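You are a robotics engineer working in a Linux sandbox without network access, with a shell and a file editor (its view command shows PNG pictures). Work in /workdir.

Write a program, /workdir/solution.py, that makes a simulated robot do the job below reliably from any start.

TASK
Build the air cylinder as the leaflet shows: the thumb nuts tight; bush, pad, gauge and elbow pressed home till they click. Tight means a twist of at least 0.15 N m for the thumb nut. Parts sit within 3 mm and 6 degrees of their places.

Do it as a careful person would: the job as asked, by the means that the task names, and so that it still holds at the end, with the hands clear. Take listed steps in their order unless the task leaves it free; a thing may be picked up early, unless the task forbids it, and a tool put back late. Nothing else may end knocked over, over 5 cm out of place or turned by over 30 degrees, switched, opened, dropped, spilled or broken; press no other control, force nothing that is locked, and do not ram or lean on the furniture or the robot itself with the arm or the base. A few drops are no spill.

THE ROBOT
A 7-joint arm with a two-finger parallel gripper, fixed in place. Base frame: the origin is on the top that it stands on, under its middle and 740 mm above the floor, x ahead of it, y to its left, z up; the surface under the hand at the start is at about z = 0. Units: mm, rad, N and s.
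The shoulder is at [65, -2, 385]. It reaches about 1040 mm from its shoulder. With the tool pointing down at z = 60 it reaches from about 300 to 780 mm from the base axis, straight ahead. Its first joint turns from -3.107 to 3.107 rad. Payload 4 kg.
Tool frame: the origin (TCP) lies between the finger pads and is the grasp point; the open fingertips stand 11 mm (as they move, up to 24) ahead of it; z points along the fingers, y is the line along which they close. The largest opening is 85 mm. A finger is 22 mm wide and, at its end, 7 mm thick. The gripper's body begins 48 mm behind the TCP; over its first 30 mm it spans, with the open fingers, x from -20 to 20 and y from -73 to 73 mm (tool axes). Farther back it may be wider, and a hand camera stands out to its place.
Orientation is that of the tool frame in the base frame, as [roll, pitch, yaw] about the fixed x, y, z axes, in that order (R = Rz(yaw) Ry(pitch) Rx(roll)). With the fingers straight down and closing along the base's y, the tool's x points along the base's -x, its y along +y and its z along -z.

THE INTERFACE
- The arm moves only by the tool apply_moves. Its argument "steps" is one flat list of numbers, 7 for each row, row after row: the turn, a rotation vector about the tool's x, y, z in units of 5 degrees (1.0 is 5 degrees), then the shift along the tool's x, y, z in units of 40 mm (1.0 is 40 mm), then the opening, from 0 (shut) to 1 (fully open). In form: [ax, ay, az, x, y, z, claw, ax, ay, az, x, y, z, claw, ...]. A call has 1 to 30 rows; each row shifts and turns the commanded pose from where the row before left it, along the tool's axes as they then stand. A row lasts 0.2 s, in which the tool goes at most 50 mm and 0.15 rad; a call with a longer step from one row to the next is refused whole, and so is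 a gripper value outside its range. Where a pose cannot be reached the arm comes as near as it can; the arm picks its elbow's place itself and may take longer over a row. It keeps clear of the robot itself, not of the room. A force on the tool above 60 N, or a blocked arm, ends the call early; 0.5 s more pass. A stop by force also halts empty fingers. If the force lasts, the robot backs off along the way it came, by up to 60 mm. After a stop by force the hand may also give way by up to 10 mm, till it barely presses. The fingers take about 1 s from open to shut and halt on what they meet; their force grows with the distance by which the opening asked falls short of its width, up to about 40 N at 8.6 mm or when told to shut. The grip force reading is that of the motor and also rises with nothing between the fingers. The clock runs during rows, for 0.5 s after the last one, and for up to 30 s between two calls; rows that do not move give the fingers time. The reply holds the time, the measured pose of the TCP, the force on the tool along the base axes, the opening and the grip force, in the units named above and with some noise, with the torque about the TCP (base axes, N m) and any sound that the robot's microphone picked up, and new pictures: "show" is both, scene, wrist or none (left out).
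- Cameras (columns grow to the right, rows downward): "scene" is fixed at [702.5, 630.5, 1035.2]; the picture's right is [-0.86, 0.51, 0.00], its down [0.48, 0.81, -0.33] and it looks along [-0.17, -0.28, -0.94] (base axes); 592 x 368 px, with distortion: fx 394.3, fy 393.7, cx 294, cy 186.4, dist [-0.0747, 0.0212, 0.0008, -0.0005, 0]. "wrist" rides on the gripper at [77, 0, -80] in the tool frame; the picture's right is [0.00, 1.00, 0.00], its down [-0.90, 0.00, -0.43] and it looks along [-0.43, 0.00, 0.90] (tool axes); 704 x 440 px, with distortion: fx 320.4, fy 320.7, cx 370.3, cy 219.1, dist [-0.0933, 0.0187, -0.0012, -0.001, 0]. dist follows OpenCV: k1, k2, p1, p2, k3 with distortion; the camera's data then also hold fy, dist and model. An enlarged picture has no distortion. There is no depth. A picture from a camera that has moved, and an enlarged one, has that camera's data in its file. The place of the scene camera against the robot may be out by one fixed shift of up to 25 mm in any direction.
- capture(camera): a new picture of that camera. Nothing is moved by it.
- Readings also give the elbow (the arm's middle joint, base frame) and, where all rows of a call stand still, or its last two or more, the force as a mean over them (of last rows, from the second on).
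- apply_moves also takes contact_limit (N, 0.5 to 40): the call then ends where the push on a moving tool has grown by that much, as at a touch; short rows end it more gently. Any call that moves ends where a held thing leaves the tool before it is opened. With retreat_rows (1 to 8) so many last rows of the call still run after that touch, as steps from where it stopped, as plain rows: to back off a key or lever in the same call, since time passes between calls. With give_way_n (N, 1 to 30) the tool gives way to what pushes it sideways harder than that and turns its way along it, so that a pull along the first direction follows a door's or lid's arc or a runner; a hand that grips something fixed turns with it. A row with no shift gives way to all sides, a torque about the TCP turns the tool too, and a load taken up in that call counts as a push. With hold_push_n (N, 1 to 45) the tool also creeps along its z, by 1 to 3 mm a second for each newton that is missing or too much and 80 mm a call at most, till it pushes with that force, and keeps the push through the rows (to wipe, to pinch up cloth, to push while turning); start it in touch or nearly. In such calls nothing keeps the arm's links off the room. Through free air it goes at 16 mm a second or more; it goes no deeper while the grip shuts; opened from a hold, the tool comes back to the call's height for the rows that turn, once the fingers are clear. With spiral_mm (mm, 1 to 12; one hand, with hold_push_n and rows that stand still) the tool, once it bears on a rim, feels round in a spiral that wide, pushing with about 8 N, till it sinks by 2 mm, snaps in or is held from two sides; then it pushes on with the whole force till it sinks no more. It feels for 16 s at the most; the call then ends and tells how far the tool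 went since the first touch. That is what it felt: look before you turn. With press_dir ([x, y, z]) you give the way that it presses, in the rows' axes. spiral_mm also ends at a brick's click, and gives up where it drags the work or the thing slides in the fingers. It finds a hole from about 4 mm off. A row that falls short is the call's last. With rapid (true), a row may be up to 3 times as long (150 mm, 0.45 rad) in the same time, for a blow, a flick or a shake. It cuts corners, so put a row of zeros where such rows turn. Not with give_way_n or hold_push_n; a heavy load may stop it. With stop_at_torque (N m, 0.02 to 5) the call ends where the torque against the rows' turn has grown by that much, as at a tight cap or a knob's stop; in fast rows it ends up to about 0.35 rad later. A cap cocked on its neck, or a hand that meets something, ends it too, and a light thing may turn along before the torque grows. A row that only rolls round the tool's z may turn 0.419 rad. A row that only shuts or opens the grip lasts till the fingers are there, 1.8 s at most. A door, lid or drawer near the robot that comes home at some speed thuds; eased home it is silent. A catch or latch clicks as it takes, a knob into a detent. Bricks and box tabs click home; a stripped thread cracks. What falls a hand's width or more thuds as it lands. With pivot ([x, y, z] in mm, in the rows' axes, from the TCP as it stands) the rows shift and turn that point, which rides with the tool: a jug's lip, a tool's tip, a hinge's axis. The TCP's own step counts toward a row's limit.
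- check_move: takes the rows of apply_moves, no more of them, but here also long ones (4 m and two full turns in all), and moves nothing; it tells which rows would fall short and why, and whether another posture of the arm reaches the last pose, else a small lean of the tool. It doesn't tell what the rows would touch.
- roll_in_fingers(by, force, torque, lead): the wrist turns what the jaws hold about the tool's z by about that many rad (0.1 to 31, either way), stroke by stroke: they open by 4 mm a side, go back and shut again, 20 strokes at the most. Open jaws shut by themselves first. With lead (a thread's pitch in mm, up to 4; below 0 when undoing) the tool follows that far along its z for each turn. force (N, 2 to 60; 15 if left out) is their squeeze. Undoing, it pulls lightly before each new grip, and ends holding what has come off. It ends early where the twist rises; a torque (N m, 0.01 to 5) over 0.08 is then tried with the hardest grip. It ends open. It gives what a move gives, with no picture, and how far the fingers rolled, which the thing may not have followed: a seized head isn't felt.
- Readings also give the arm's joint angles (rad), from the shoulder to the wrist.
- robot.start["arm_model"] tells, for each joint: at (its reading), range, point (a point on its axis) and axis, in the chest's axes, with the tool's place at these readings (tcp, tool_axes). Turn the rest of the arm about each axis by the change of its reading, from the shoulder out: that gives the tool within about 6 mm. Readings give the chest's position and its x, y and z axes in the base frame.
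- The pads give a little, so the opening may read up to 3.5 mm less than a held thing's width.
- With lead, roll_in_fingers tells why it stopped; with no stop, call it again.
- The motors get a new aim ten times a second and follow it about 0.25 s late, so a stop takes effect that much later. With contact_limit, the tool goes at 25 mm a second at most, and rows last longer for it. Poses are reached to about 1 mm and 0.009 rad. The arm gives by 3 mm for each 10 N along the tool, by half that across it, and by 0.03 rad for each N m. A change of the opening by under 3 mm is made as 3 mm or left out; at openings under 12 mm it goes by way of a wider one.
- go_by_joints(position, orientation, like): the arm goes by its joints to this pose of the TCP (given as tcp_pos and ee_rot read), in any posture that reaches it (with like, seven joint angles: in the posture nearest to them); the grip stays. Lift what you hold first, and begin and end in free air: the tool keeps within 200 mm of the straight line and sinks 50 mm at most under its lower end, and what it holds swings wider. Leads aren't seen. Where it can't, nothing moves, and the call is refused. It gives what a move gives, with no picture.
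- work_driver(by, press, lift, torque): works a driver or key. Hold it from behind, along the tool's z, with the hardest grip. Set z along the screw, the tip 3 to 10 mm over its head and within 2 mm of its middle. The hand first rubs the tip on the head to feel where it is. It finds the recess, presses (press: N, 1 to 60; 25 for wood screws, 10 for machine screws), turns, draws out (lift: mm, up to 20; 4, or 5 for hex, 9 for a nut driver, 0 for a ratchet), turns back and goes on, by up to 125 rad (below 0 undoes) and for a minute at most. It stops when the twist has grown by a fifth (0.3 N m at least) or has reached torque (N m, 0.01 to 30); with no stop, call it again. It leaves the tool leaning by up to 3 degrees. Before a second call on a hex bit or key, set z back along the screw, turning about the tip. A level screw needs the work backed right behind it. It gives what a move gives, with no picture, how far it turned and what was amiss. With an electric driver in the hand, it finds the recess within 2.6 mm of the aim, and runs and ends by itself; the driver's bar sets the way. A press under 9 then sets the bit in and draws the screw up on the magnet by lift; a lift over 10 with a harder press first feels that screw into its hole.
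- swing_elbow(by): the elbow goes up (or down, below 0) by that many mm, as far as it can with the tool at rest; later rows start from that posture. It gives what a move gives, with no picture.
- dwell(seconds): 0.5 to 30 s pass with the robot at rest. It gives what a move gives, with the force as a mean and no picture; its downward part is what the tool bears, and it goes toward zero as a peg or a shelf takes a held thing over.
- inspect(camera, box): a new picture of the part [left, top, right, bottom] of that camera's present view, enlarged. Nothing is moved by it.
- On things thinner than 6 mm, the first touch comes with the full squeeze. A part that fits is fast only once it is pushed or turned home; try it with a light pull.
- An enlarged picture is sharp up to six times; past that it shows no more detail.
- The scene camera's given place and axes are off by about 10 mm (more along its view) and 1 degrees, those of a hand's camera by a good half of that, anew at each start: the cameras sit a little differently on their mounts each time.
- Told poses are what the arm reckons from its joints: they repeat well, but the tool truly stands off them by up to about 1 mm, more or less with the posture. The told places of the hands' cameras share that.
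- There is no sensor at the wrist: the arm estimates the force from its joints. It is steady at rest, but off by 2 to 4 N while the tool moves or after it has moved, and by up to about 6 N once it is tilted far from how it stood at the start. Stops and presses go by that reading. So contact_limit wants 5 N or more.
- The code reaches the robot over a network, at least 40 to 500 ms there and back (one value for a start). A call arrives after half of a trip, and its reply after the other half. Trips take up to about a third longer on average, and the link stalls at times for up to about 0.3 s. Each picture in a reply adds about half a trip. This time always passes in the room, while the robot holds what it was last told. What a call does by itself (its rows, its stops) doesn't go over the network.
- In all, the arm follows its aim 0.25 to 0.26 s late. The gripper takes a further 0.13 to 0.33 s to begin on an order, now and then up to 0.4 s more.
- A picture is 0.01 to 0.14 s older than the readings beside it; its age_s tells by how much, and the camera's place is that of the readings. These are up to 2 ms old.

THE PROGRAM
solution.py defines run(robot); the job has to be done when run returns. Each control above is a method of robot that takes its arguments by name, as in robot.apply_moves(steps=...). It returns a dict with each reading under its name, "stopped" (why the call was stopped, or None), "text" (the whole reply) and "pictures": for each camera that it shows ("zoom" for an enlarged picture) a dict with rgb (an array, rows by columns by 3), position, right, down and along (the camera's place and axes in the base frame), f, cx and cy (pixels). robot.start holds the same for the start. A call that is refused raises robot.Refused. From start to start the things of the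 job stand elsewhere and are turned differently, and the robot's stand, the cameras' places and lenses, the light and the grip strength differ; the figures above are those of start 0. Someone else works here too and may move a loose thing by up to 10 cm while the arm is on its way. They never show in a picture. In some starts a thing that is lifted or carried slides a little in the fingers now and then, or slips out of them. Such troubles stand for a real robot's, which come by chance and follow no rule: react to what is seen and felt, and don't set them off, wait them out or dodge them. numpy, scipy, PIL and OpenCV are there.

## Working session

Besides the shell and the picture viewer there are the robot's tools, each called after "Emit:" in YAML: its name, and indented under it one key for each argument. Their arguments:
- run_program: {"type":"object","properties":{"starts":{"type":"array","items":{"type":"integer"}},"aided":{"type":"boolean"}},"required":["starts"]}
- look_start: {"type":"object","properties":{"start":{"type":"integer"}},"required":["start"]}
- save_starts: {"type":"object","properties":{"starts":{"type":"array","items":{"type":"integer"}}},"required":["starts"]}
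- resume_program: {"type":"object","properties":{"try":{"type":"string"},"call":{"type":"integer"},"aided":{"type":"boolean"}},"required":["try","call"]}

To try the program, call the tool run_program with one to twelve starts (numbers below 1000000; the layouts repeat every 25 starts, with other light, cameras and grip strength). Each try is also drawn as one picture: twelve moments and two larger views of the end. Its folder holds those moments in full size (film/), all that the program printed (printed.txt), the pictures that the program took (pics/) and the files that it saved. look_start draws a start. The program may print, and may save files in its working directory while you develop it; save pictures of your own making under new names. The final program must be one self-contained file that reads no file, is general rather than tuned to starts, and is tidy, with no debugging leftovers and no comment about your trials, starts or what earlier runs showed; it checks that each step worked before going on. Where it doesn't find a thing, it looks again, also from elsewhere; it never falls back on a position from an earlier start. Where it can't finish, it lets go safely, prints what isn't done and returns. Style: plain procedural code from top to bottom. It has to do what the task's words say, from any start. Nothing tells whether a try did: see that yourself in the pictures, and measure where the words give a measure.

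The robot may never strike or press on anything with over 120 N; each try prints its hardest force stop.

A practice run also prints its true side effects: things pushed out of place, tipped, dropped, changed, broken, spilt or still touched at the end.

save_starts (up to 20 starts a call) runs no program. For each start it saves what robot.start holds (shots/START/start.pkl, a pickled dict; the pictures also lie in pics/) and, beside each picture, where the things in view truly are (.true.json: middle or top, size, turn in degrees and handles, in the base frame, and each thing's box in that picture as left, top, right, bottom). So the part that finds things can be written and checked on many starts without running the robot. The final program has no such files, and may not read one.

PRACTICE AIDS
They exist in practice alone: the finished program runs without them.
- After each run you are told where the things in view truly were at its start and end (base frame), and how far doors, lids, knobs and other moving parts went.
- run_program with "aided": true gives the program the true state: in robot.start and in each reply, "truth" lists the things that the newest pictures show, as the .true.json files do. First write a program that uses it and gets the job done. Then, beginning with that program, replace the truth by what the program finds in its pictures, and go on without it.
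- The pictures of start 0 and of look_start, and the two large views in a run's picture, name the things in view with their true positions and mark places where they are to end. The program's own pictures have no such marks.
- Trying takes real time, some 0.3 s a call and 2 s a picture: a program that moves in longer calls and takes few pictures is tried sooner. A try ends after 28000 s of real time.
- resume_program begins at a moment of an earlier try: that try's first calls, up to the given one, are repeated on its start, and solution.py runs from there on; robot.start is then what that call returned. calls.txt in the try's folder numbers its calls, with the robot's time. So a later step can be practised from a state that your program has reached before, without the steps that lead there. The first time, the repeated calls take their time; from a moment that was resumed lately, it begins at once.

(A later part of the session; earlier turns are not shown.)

```bash
cd /workdir && ls && wc -l src/*.py
```

```text
build.py
data
dev
pics
runs
shots
solution.py
src
start0
  211 src/p0_geo.py
   76 src/p1_things.py
  299 src/p2_arm.py
  268 src/p3_see.py
  279 src/p4_find.py
  278 src/p5_plan.py
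  353 src/p6_hand.py
  201 src/p9_run.py
 1965 total
```

```bash
cd /workdir && cat src/p0_geo.py src/p1_things.py
```

```text
"""Builds the air cylinder: finds the fixture and the parts with the hand camera, then fits them in the leaflet's order.

Lengths are in mm. A pose is a 4 x 4 matrix. A shape is a list of solids, each turned or drawn along its own z.
"""
import itertools

import cv2
import numpy as np
from scipy.spatial import cKDTree

X, Y, Z = np.eye(3)
PI = np.pi
S = {}


# ---------------------------------------------------------------- poses

def unit(v):
    return v / (np.linalg.norm(v, axis=-1, keepdims=True) + 1e-12)


def wrap(angle):
    return (angle + PI) % (2 * PI) - PI


def frame(at=(0, 0, 0), turn=(0, 0, 0)):
    """The pose at a point, turned by a rotation vector."""
    T = np.eye(4)
    T[:3, :3] = cv2.Rodrigues(np.array(turn, float))[0]
    T[:3, 3] = at
    return T


def spin(axis, angle):
    return frame(turn=axis * angle)


def turns(vectors):
    """Rotation matrices of many rotation vectors."""
    a = np.linalg.norm(vectors, axis=1)[:, None, None]
    K = np.cross(np.eye(3), unit(vectors)[:, None])
    return np.eye(3) + np.sin(a) * K + (1 - np.cos(a)) * K @ K


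def inv(T):
    U = np.eye(4)
    U[:3, :3] = T[:3, :3].T
    U[:3, 3] = -T[:3, :3].T @ T[:3, 3]
    return U


def apply(T, points):
    return np.asarray(points, float) @ T[:3, :3].T + T[:3, 3]


def turn_of(T):
    return cv2.Rodrigues(np.ascontiguousarray(T[:3, :3]))[0].ravel()


def angle_between(a, b):
    return np.arccos(np.clip(unit(a) @ unit(b), -1, 1))


def swing(a, b):
    """The shortest turn that takes direction a to direction b."""
    axis = np.cross(a, b)
    return spin(unit(axis) if np.linalg.norm(axis) > 1e-9 else X, angle_between(a, b))


def placed(T, at):
    U = T.copy()
    U[:3, 3] = at
    return U


def heading(v):
    return np.arctan2(v[1], v[0])


def circle(count):
    a = np.arange(count) * 2 * PI / count
    return np.c_[np.cos(a), np.sin(a), 0 * a]


# ---------------------------------------------------------------- shapes

def solid(colour, outer, bore=None, corners=None, at=(0, 0, 0), turn=(0, 0, 0)):
    """Outer and bore are lists of (z, radius). With corners it is a prism; with one outer pair, a flat mark."""
    return dict(colour=colour, outer=np.array(outer, float), bore=None if bore is None else np.array(bore, float),
                corners=None if corners is None else np.array(corners, float), pose=frame(at, turn))


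def block(colour, low, high, bore=None):
    (x0, y0, z0), (x1, y1, z1) = low, high
    return solid(colour, [(z0, 1), (z1, 1)], bore, [(x0, y0), (x1, y0), (x1, y1), (x0, y1)])


def moved(shape, T):
    return [dict(s, pose=T @ s['pose']) for s in shape]


def sides(s):
    return zip(s['corners'], np.roll(s['corners'], -1, 0))


def inside(s, P, margin=0.0):
    """Which of the points, given in the solid's own frame, lie in it."""
    z, rho = P[..., 2], np.hypot(P[..., 0], P[..., 1])
    ok = (z > s['outer'][0, 0] + margin) & (z < s['outer'][-1, 0] - margin)
    if s['corners'] is None:
        ok &= rho < np.interp(z, *s['outer'].T) - margin
    else:
        for a, b in sides(s):
            n = unit(np.array([b[1] - a[1], a[0] - b[0]]))
            ok &= P[..., 0] * n[0] + P[..., 1] * n[1] < a @ n - margin
    if s['bore'] is not None:
        ok &= rho > np.interp(z, *s['bore'].T) + margin
    return ok


def bounds(s):
    c = s['outer'][:, 1].max() * np.array([[-1, -1], [1, 1]]) if s['corners'] is None else s['corners']
    return np.r_[c.min(0), s['outer'][0, 0]], np.r_[c.max(0), s['outer'][-1, 0]]


def hidden(shape, P, eye):
    """Which of the points the shape hides from the eye."""
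    out = np.zeros(len(P), bool)
    for s in shape:
        if s['colour'] in SEE_THROUGH or len(s['outer']) == 1:
            continue
        U = inv(s['pose'])
        p = apply(U, P)
        d = unit(apply(U, eye) - p) + 1e-9
        a, b = ((end - p) / d for end in bounds(s))
        near, far = np.minimum(a, b).max(1).clip(0), np.maximum(a, b).min(1)
        k = np.flatnonzero((far > near + 0.2) & ~out)
        if len(k):
            t = near[k, None] + (far - near)[k, None] * np.linspace(0.2, 0.99, 12) ** 2
            out[k] = inside(s, p[k, None] + t[..., None] * d[k, None], 0.08).any(1)
    return out


def spread(a, b, step):
    """Evenly spaced points between a and b."""
    n = max(1, round(np.linalg.norm(b - a) / step))
    return a + np.outer((np.arange(n) + 0.5) / n, b - a)


def outline(shape, eye, step, screens=()):
    """Points on the edges that the eye sees, and the edges' directions there."""
    points, tangents = [], []
    for s in shape:
        eye_here, outer = apply(inv(s['pose']), eye), s['outer']
        rings, lines = [] if s['bore'] is None else list(s['bore']), []
        if s['corners'] is None:
            rings += list(outer)
            for (z0, r0), (z1, r1) in zip(outer, outer[1:]):
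                c = (r0 + (r1 - r0) / (z1 - z0) * (eye_here[2] - z0)) / (np.hypot(*eye_here[:2]) + 1e-9)
                if z1 - z0 > 2.5 and abs(c) < 1:
                    for a in heading(eye_here) + np.arccos(c) * np.array([-1, 1]):
                        out = np.array([np.cos(a), np.sin(a), 0])
                        lines.append((r0 * out + z0 * Z, r1 * out + z1 * Z))
        else:
            for a, b in sides(s):
                lines += [(np.r_[a, z], np.r_[b, z]) for z in outer[:, 0]]
                lines.append((np.r_[a, outer[0, 0]], np.r_[a, outer[-1, 0]]))
        pieces = [(spread(a, b, step), unit(b - a)) for a, b in lines]
        for z, r in rings:
            out = circle(max(8, int(2 * PI * r / step)))
            pieces.append((r * out + z * Z, out[:, [1, 0, 2]] * [-1, 1, 0]))
        points.append(apply(s['pose'], np.vstack([p for p, _ in pieces])))
        tangents.append(np.vstack([d + 0 * p for p, d in pieces]) @ s['pose'][:3, :3].T)
    points, tangents = np.vstack(points), np.vstack(tangents)
    seen = ~hidden([*shape, *screens], points, eye)
    return points[seen], tangents[seen]


def skin(shape, step):
    """Points about a step apart on the shape's surface, with their normals and the number of their solid."""
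    rows = []
    for number, s in enumerate(shape):
        if len(s['outer']) == 1:
            continue
        pieces = []
        if s['corners'] is None:
            bore = s['outer'][[0, -1]] * [1, 0] if s['bore'] is None else s['bore']
            profile = np.vstack([s['outer'], bore[::-1], s['outer'][:1]])
            for a, b in zip(profile, profile[1:]):
                dz, dr = unit(b - a)
                for z, r in spread(a, b, step):
                    if r > 0 and np.linalg.norm(b - a) > 0.3 * step:
                        out = circle(max(6, int(2 * PI * r / step)))
                        pieces.append((r * out + z * Z, dz * out - dr * Z))
        else:
            low, high = bounds(s)
            for a, b in sides(s):
                for z in spread(low[2:], high[2:], step):
                    pieces.append((spread(np.r_[a, z], np.r_[b, z], step), unit(np.cross(np.r_[b - a, 0], Z))))
            xs, ys = (spread(low[i:i + 1], high[i:i + 1], step) for i in (0, 1))
            sheet = np.stack(np.meshgrid(xs, ys, (low[2] + high[2]) / 2), -1).reshape(-1, 3)
            sheet = sheet[inside(s, sheet)] * [1, 1, 0]
            pieces += [(sheet + low[2] * Z, -Z), (sheet + high[2] * Z, Z)]
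        for p, n in pieces:
            rows.append(np.c_[apply(s['pose'], p), (n + 0 * p) @ s['pose'][:3, :3].T, np.full(len(p), number)])
    rows = np.vstack(rows)
    for s in shape:
        rows = rows[~inside(s, apply(inv(s['pose']), rows[:, :3] + 0.2 * rows[:, 3:6]))]
    return rows[:, :3], rows[:, 3:6], rows[:, 6].astype(int)


# ---------------------------------------------------------------- the things of the job

SEE_THROUGH = ('glass', 'wire')
RODS = [(-31, -31), (31, 31), (31, -31), (-31, 31)]
HEXAGON = circle(6)[:, [1, 0]][::-1]
FORWARD = dict(at=(0, 0, 28), turn=(PI / 2, 0, 0))

# Each shape stands as in the finished cylinder, with its foot at z = 0. The fixture's y points to the leaflet.
SHAPES = dict(
    fixture=[block('board', (-97, -52, 0), (97, 52, 8)), block('steel', (-39, -39, 8), (39, 39, 30)),
             block('steel', (-92, -14.8, 8), (-39, 14.8, 30)), block('steel', (39, -14.8, 8), (92, 14.8, 30)),
             solid('steel', [(31.5, 22.6), (34, 22.6), (36, 20.4)]),
             solid('black', [(30, 4.5)], at=(-76, 0, 0)), solid('black', [(30, 5.5)], at=(76, 0, 0)),
             *[solid('steel', [(30, 2.8), (124.8, 2.8), (126.3, 2)], at=(x, y, 0)) for x, y in RODS],
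             *[solid('steel', [(8.8, 5.5)], at=(x, y, 0)) for x in (-84, 84) for y in (-38, 38)]],
    barrel=[solid('glass', [(0, 27), (70, 27)], [(0, 24), (70, 24)])],
    piston=[solid('steel', [(0, 21), (1, 21.8), (4, 21.8)]), solid('black', [(4, 22.5), (9.5, 22.5)]),
            solid('steel', [(9.5, 21.8), (14, 21.8)]), solid('steel', [(14, 6), (121, 6), (122, 5)]),
            solid('steel', [(122, 4), (129.7, 4), (131, 2.7)])],
    tube=[solid('blue', [(0, 11), (1.3, 12.4), (18.7, 12.4), (20, 11)], [(0, 7.7), (1.2, 6.5), (18.8, 6.5), (20, 7.7)])],
    ring=[solid('orange', [(0, 10.5), (1, 11.5), (9, 11.5), (10, 10.5)], [(0, 7.7), (1.2, 6.5), (8.8, 6.5), (10, 7.7)])],
    spring=[solid('wire', [(1.2, 15.9), (41.6, 15.9)], [(1.2, 13.9), (41.6, 13.9)])],
    cap=[solid('red', [(0, 20.4), (2, 22.6), (6, 22.6)], [(0, 9.2), (6, 9.2)]),
         block('red', (-40, -40, 6), (40, 40, 22), [(6, 9.2), (22, 9.2)]),
         solid('red', [(22, 15), (34, 15)], [(22, 9.2), (33, 9.2), (34, 10.3)]),
         *[solid('black', [(22, 3.8)], at=(x, y, 0)) for x, y in RODS]],
    nut=[solid('brass', [(0, 7), (9.5, 7)], [(0, 4.5), (1.2, 3.3), (9.5, 3.3)]),
         solid('brass', [(9.5, 11.1), (20, 11), (21, 10.1)], [(9.5, 3.4), (21, 3.4)])],
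    bush=[solid('brass', [(0, 8), (1, 9), (16.3, 9)], [(0, 7.5), (1, 6.5), (16.3, 6.5)]),
          solid('brass', [(16.3, 14), (24, 14), (25, 13)], [(16.3, 6.5), (25, 6.7)])],
    pad=[solid('black', [(0, 9), (10.5, 9)], [(0, 4.2), (10.5, 4.2)]),
         solid('black', [(10.5, 15.8), (17.6, 16), (20, 13.5)])],
    gauge=[solid('brass', [(0, 2.8), (1.2, 4), (10.2, 4)]), solid('brass', [(10.2, 1), (17.5, 1)], corners=8.6 * HEXAGON),
           solid('black', [(17.5, 16.2), (19.4, 18), (33, 18)]), solid('white', [(33, 16.5), (34.2, 16.5)])],
    elbow=[solid('brass', [(0, 3.75), (1.25, 5), (10, 5)]), solid('brass', [(10, 1), (16, 1)], corners=9.3 * HEXAGON),
           solid('black', [(16, 8), (35, 8), (37, 6)]), solid('black', [(0, 6.5), (19.2, 6.5)], **FORWARD),
           solid('red', [(19.2, 5.9), (22, 5.9)], [(19.2, 2.75), (22, 2.75)], **FORWARD)])

ORDER = ['barrel', 'piston', 'tube', 'ring', 'spring', 'cap', 'nut', 'nut', 'nut', 'nut', 'bush', 'pad', 'gauge', 'elbow']

# The tilts, in degrees, at which each part comes to rest on a flat top, the usual ones more than once.
RESTS = dict(barrel=[0, 0, 0, 12, 90], piston=[0, 0, 98], tube=[0, 0, 0, 90], ring=[0, 0, 35, 90], spring=[0, 0, 90],
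             cap=[0, 0, 0, 0, 0, 180], nut=[0, 0, 68, 90, 180], bush=[0, 0, 73, 90, 180], pad=[0, 0, 90, 180],
             gauge=[0, 0, 90, 180], elbow=[90, 94, 159, 180])

# Where the pads may press on a part: width, stretch of its axis, and the frame along whose y they close.
PLAIN = np.eye(4)
GRIPS = dict(barrel=[(54, 0, 70, PLAIN)], piston=[(12, 14, 121, PLAIN)], tube=[(24.6, 1, 19, PLAIN)],
             ring=[(23, 0.5, 9.5, PLAIN)], spring=[(32.6, 1, 42, PLAIN)],
             cap=[(30, 22, 34, spin(Z, a)) for a in (0, PI / 6, PI / 3)],
             nut=[(22.2, 10, 20.5, PLAIN)], bush=[(28, 16, 25, PLAIN), (18, 1, 16, PLAIN)], pad=[(32, 10, 18, PLAIN)],
             gauge=[(36, 18, 34, PLAIN)],
             elbow=[(27.2, 25.5, 30.5, frame((0, -5.6, 0))), (18.6, 10, 16, PLAIN),
                    *[(16, 17, 35, spin(Z, PI / 2 + a)) for a in (0, -0.5, 0.5)],
                    *[(13, 9, 19, frame(**FORWARD) @ spin(Z, a)) for a in (0, -0.4, 0.4)],
                    *[(10, 1, 9.5, spin(Z, a)) for a in (0, -0.4, 0.4)],
                    *[(37, -4, 4, frame((0, 0, 18.5), Z * a) @ spin(X, PI / 2)) for a in (0, PI / 2)]])

# Heights of a part's foot over the table: where it arrives, where it enters, where it is let go and where it ends.
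HEIGHTS = dict(barrel=(140, 36, 30, 30), piston=(140, 100, 36, 36), tube=(178, 167, 91, 50), ring=(178, 167, 100, 70),
               spring=(178, 167, 69, 50), cap=(180, 121, 94, 94), nut=(138, 126.3, 116, 116), bush=(178, 167, 112, 112),
               pad=(178, 167, 158, 158), gauge=(44, 30, 20, 20), elbow=(44, 30, 20, 20))
ENGAGED = dict(nut=127.5, bush=122, pad=165.3, gauge=28, elbow=28)
EITHER_END_UP = ('barrel', 'tube', 'ring', 'spring')
PRESSED = ('bush', 'pad', 'gauge', 'elbow')

# The nuts' thread: its pitch, the turns that bring a nut almost onto the cap, and the twist (N m) taken for tight.
PITCH, FREE_TURNS, TIGHT = 1.0, 5.9, 0.18

# The leaflet and the wall in the fixture's frame; the robot's stand and column in the base frame.
LEAFLET = [solid('white', [(-170, 1), (170, 1)], corners=[(0, 232), (0, 400), (-275, 400), (-275, 335)],
                 turn=(0, PI / 2, 0))]
STAND = [block('black', (-90, -145, 96), (135, 212, 145)), solid('black', [(0, 125), (20, 125)]),
         solid('black', [(20, 60), (96, 60)], at=(0, 0, 0)), solid('white', [(145, 60), (440, 60)], at=(60, 0, 0))]
```

```bash
cd /workdir && cat src/p2_arm.py
```

```text
# ---------------------------------------------------------------- the arm

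SHOULDER = np.array([60.0, 0, 385])
UPPER_ARM, FOREARM, WRIST_TO_TCP = 420.8, 314.3, 309.5
WIDEST = 85.0
DOWN = spin(X, PI)


def call(control, **arguments):
    """Uses one of the robot's controls and keeps the readings."""
    reply = getattr(S['robot'], control)(**arguments)
    if 'tcp_pos' in reply:
        take_readings(reply)
    S['heard'] += reply['text'].partition('heard:')[2]
    return reply


def take_readings(reply):
    roll, pitch, yaw = reply['ee_rot']
    S['tool'] = frame(reply['tcp_pos'], Z * yaw) @ spin(Y, pitch) @ spin(X, roll)
    S['width'], S['force'] = reply['grip_width'], np.array(reply['wrist_force'], float)
    S['joints'] = np.array(reply['joint angles'], float)


def postures(poses):
    """For each tool pose, with the elbow upright: how awkward it is (infinite if out of reach), and the wrist's roll."""
    poses = np.asarray(poses).reshape(-1, 4, 4)
    w = (poses[:, :3, 3] - WRIST_TO_TCP * poses[:, :3, 2] - SHOULDER).T
    span, out = np.linalg.norm(w, axis=0), np.hypot(w[0], w[1])
    bend = np.arccos(((span ** 2 - UPPER_ARM ** 2 - FOREARM ** 2) / (2 * UPPER_ARM * FOREARM)).clip(-1, 1))
    lean = np.arctan2(out, w[2]) - np.arctan2(FOREARM * np.sin(bend), UPPER_ARM + FOREARM * np.cos(bend))
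    M = turns(np.outer(-lean - bend, Y)) @ turns(np.outer(-heading(w), Z)) @ poses[:, :3, :3]
    swivel, pitch, roll = abs(heading(M[:, :2, 2].T)), np.arccos(M[:, 2, 2].clip(-1, 1)), np.arctan2(M[:, 2, 1], M[:, 2, 0])
    fine = ((262 < span) & (span < 722) & (out > 170) & (abs(heading(w)) < 2.9) & (lean > 0.1)
            & (0.25 < pitch) & (pitch < 1.95) & (swivel < 2.7) & (abs(roll) < 2.9))
    return np.where(fine, 1.5 * (swivel - 1.6).clip(0), np.inf), roll


def links(joints):
    """The tool's pose, and a point on and the direction of each joint's axis."""
    model, T, points, axes = S['arm'], frame(SHOULDER * Z), [], []
    for point, axis, change in zip(np.array(model['point']), unit(np.array(model['axis'])), joints - model['at']):
        points.append(apply(T, point))
        axes.append(T[:3, :3] @ axis)
        R = spin(axis, change)
        T = T @ placed(R, point - R[:3, :3] @ point)
    tool = frame(model['tcp'])
    tool[:3, :3] = np.transpose(model['tool_axes'])
    return T @ tool, np.array(points), np.array(axes)


def arm_follows(way):
    """Whether the arm, going the way with the least joint motion, keeps within its joints' ranges and its elbow clear."""
    joints, now, (low, high) = S['joints'], S['joints'], np.transpose(S['arm']['range'])
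    for goal in way:
        for _ in range(2):
            T, points, axes = links(joints)
            J = np.c_[np.cross(axes, T[:3, 3] - points), axes].T
            step = J.T @ np.linalg.solve(J @ J.T + 1e-6 * np.eye(6), np.r_[(goal - T)[:3, 3], turn_of(goal @ inv(T))])
            joints = joints + step
        if (joints < low + 0.05).any() or (joints > high - 0.05).any() or abs(step).max() > 0.05:
            return False
        if abs(joints[2]) > max(1.3, abs(now[2]) + 0.1) or joints[5] * np.sign(now[5]) < min(0.2, abs(now[5]) - 0.05):
            return False
        if min(((S['room'] - p) ** 2).sum(1).min() for p in (points[3], (points[3] + points[5]) / 2)) < 85 ** 2:
            return False
    return True


def fingertip(width):
    """How far the fingertips stand ahead of the TCP at this opening."""
    return np.sqrt(57.5 ** 2 - (width / 2 - 5.7) ** 2) - 33.1


def hand_boxes(width):
    """The hand as (low, high) corners in the tool frame; the first two boxes are the pads."""
    tip, h = fingertip(width), width / 2
    fingers = [(11, h, h + 6.8, tip - 37.5, tip), (8, h + 6, h + 13, tip - 42, tip - 6),
               (13.5, h, h + 22, tip - 50, tip - 40), (13.5, np.clip(7, h - 9, h), h + 32, tip - 64, tip - 44),
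               (20, 7, h + 32 + 0.22 * (WIDEST - width), -64, tip - 58)]
    boxes = [box for x, y0, y1, z0, z1 in fingers
             for box in ([(-x, y0, z0), (x, y1, z1)], [(-x, -y1, z0), (x, -y0, z1)])]
    body = 62 + 0.14 * width
    return np.array(boxes + [[(-20, -body, -103), (20, body, -48)], [(-38, -38, -145), (38, 38, -90)],
                             [(-56, -14, -126), (-30, 14, -86)], [(35, -15, -125), (96, 15, -78)],
                             [(25, -50, -172), (77, 50, -140)], [(-46, -46, -360), (46, 46, -140)]], float)


def gap(T, boxes, points):
    """The least distance, up to 40, from boxes that ride on the pose T to the points."""
    P = apply(inv(T), points)
    P = P[((P > boxes[:, 0].min(0) - 40) & (P < boxes[:, 1].max(0) + 40)).all(1)].astype(np.float32)
    least = 40.0
    for low, high in boxes.astype(np.float32) if len(P) else ():
        d = np.maximum(low - P, P - high)
        least = min(least, (np.linalg.norm(d.clip(0), axis=1) + d.max(1).clip(None, 0)).min())
    return least


def clearance(T, boxes, points):
    """The same, with the table taken into account."""
    lowest = T[2, 3] + (boxes * T[2, :3]).min(1).sum(1).min()
    return min(lowest - S['table'], gap(T, boxes, points))


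def between(A, B, count):
    """Poses along the straight way from A (left out) to B."""
    turn = turn_of(inv(A) @ B)
    return [placed(A @ frame(turn=turn * t), A[:3, 3] + t * (B[:3, 3] - A[:3, 3]))
            for t in np.arange(1, count + 1) / count]


def follow(poses, opening=None, stride=40, rest=0, **options):
    """Takes the tool through the poses; returns why it stopped early, or None."""
    S['opening'] = S['opening'] if opening is None else float(np.clip(opening, 0, WIDEST))
    way = [S['tool']]
    for goal in poses:
        step = inv(way[-1]) @ goal
        way += between(way[-1], goal, int(max(np.linalg.norm(step[:3, 3]) / stride, np.linalg.norm(turn_of(step)) / 0.13)) + 1)
    way += way[-1:] * rest
    rows = [[*np.degrees(turn_of(step)) / 5, *step[:3, 3] / 40, S['opening'] / WIDEST]
            for step in (inv(A) @ B for A, B in zip(way, way[1:]))]
    for i in range(0, len(rows), 30):
        stopped = call('apply_moves', steps=[float(x) for row in rows[i:i + 30] for x in row], **options)['stopped']
        emptied = 'left the tool' in (stopped or '')
        if S['held'] and (S['width'] < S['held']['width'] - 4 or emptied):
            lose_load()
        if emptied:
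            done = i + np.argmin([np.linalg.norm((T - S['tool']) * (200, 200, 200, 1)) for T in way[i:i + 31]])
            return follow(way[done + 1:], None, stride + 0.1, **options)
        if stopped:
            return stopped
    return None


def lose_load():
    """Notes that the held part has fallen, and opens the fingers."""
    thing, S['held'] = S['held'], None
    T = S['tool'] @ thing['grip']
    thing['pose'] = placed(T, T[:3, 3] * (1, 1, 0))
    call('dwell', seconds=3)
    raise RuntimeError(f"the {thing['kind']} slipped out of the fingers")


def polar(T, roll):
    """A pose as bearing, radius and height about the first joint, lean (two numbers) and twist."""
    at = T[:3, 3] - SHOULDER * X
    R = spin(Z, -heading(at)) @ T
    lean = swing(-Z, R[:3, 2])
    twist = heading((inv(lean) @ R)[:3, 0])
    return np.array([heading(at), np.hypot(at[0], at[1]), at[2], *turn_of(lean)[:2], roll + wrap(twist - roll)])


def from_polar(c):
    return frame(SHOULDER * X, Z * c[0]) @ frame((c[1], 0, c[2]), (c[3], c[4], 0)) @ spin(Z, c[5]) @ DOWN


def lifted(c, top):
    """A polar pose raised to a height, and leant outward as far as the arm's reach then needs."""
    over = np.r_[c[:2], max(c[2], top), c[3:]]
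    while top > c[2] and over[4] > -1.2 and np.linalg.norm(apply(from_polar(over), -WRIST_TO_TCP * Z) - SHOULDER) > 712:
        over[4] -= 0.05
    return over


def way_out(T, length, boxes, points):
    """The roomiest straight way of a length from a cramped pose, that pose included."""
    directions = [Z, -T[:3, 2], *[unit(Z + slope * out) for slope in (0.4, 1.2) for out in circle(8)]]
    ways = [between(T, frame(length * d) @ T, length // 10) for d in directions] if length else [[]]
    rooms = [np.array([clearance(U, boxes, points) for U in way]) for way in ways]
    least = min(2, clearance(T, boxes, points) - 0.5)
    merits = [room.clip(None, 20).sum() if (room > least).all() else -np.inf for room in rooms]
    return [T] + (ways[np.argmax(merits)] if max(merits) > -np.inf else [])


def route(first, last, boxes, points, onward):
    """The lowest free way (up, across and down) that joins two ways, such that the arm can go on through further poses."""
    start, goal = first[-1], last[0]
    a, b = polar(start, S['joints'][6]), polar(goal, S['joints'][6])
    twists = [b[5] + k * 2 * PI for k in (0, -1, 1) if abs(b[5] + k * 2 * PI) < 4.2]
    ends = [(T, min(0.6 * room, room - 0.5)) for T in (start, goal) for room in [clearance(T, boxes, points)]]

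    def free(T):
        away = [room + 0.25 * np.linalg.norm((T - end)[:2, 3]) + 30 * np.linalg.norm((T - end)[:3, :3]) for end, room in ends]
        return clearance(T, boxes, points) > min(18, *away)

    low, high = sorted((a[2], b[2]))
    tops = [low, *[top for top in (low + 60, low + 120, low + 180) if top < high - 20], *high + np.array([0, 30, 60, 100, 150, 220, 300])]
    for twist, top in itertools.product(twists, tops):
        b[5] = twist
        corners = [a, lifted(a, top), lifted(b, top), b]
        way = []
        for c, d in zip(corners, corners[1:]):
            length = np.abs(d - c) * [max(c[1], d[1]), 1, 1, 300, 300, 200]
            count = int(np.linalg.norm(length) / 22) + (length.max() > 1e-6)
            way += [from_polar(c + (d - c) * (i + 1) / count) for i in range(count)]
        whole = first[1:] + way + last[1:]
        if all(map(free, way[len(way) // 2:] + way[:len(way) // 2])) and arm_follows(whole + onward):
            return whole
    return None


def thin_out(way, stride):
    """Drops poses that lie so close to their neighbours that one row can cover them."""
    kept = [S['tool']]
    for T, after in zip(way, way[1:]):
        step, on = inv(kept[-1]) @ after, after[:3, 3] - T[:3, 3]
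        if (np.linalg.norm(step[:3, 3]) > stride or np.linalg.norm(turn_of(step)) > 0.129
                or angle_between(T[:3, 3] - kept[-1][:3, 3], on) > 0.5):
            kept.append(T)
    return kept[1:] + way[-1:]


def load_boxes():
    """The hand as it is now, with what it holds."""
    boxes = hand_boxes(S['width'])
    if S['held']:
        P = apply(S['held']['grip'], cloud(S['held']['kind']))
        boxes = np.vstack([boxes, [[P.min(0), P.max(0)]]])
    return boxes


def travel(goal, opening=None, rest=1, then=None):
    """Takes the tool to the goal clear of everything known; returns whether it got there."""
    if S['swung']:
        S['swung'] = False
        call('swing_elbow', by=200)
    boxes = load_boxes() if opening is None else np.vstack([load_boxes(), hand_boxes(opening)[:10]])
    points = obstacles(goal[:3, 3])
    onward = [] if then is None else between(goal, then, 1 + int(np.linalg.norm((then - goal)[:3, 3]) / 20))
    for lead in (0, 60, 140) if clearance(S['tool'], boxes, points) < 25 or then is not None else (0,):
        way = route(way_out(S['tool'], lead, boxes, points), way_out(goal, lead, boxes, points)[::-1], boxes, points, onward)
        if way is not None:
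            break
    else:
        note('    no route')
        return False
    stride = 30 if S['held'] else 46
    if follow(thin_out(way, stride), opening, stride + 1, rest):
        raise RuntimeError('the arm met something on its way')
    S['swung'] = abs(np.sin(S['joints'][2])) > 0.6
    return np.linalg.norm((S['tool'] - goal)[:3, 3]) < 8


def reach(goal, opening=None, rest=1, then=None):
    """Travels to the goal, if need be by way of an upright posture."""
    if travel(goal, opening, rest, then):
        return True
    straighten_arm()
    return travel(goal, opening, rest, then)


def set_upright(T):
    """Goes by the joints to a pose with the fingers straight down and the elbow upright; returns whether it could."""
    bearing, twist = polar(T, 0)[[0, 5]]
    try:
        call('go_by_joints', position=T[:3, 3].tolist(), orientation=[PI, 0, float(heading(T[:3, 0]))],
             like=[float(bearing), 0.45, 0, 1.35, 0, 1.33, float(twist)])
    except S['robot'].Refused as why:
        note('refused', why)
        return False
    return S['joints'][1] > 0 and abs(S['joints'][2]) < 1.3


def unfold_arm():
    """Raises the hand from where it starts, and sets the elbow upright if it is swung far aside."""
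    follow([placed(S['tool'], [*S['tool'][:2, 3], max(370, S['tool'][2, 3])])])
    here = polar(S['tool'], 0)
    for radius, z, twist in itertools.product((here[1], 330, 470), (here[2], 480), (here[5], 0)):
        if S['joints'][1] > 0 and abs(S['joints'][2]) < 1.3 or set_upright(from_polar([here[0], radius, z, 0, 0, twist])):
            return


def straighten_arm():
    """Goes to a high, open place in front of the fixture and sets the elbow upright there."""
    bearing = heading(apply(S['fixture'], (0, -100, 0)) - SHOULDER)
    for twist in (0, np.sign(S['joints'][6]), S['joints'][6]):
        T = from_polar([bearing, 470, 380, 0, 0, twist])
        if travel(T) or twist == S['joints'][6] and clearance(S['tool'], load_boxes(), obstacles(T[:3, 3])) > 39:
            if not set_upright(T):
                call('swing_elbow', by=200)
            return


def cloud(kind):
    """Points on the surface of a thing, in its own frame."""
    if ('cloud', kind) not in S:
        S['cloud', kind] = skin(SHAPES[kind], 5 if kind == 'fixture' else 3.5)[0]
    return S['cloud', kind]


def obstacles(near, leave_out=None):
    """Points on everything that the hand has to keep clear of, set closest round one place."""
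    P = np.vstack([S['room'], S['clutter'], *[apply(t['pose'], cloud(t['kind'])) for t in S['things']
                                              if t is not leave_out and t is not S['held']]])
    size = np.where(np.linalg.norm(P[:, :2] - near[:2], axis=1) < 75, 2, 11)
    return P[np.unique(P // size[:, None] @ [1e8, 1e4, 1] + size / 20, return_index=True)[1]]
```

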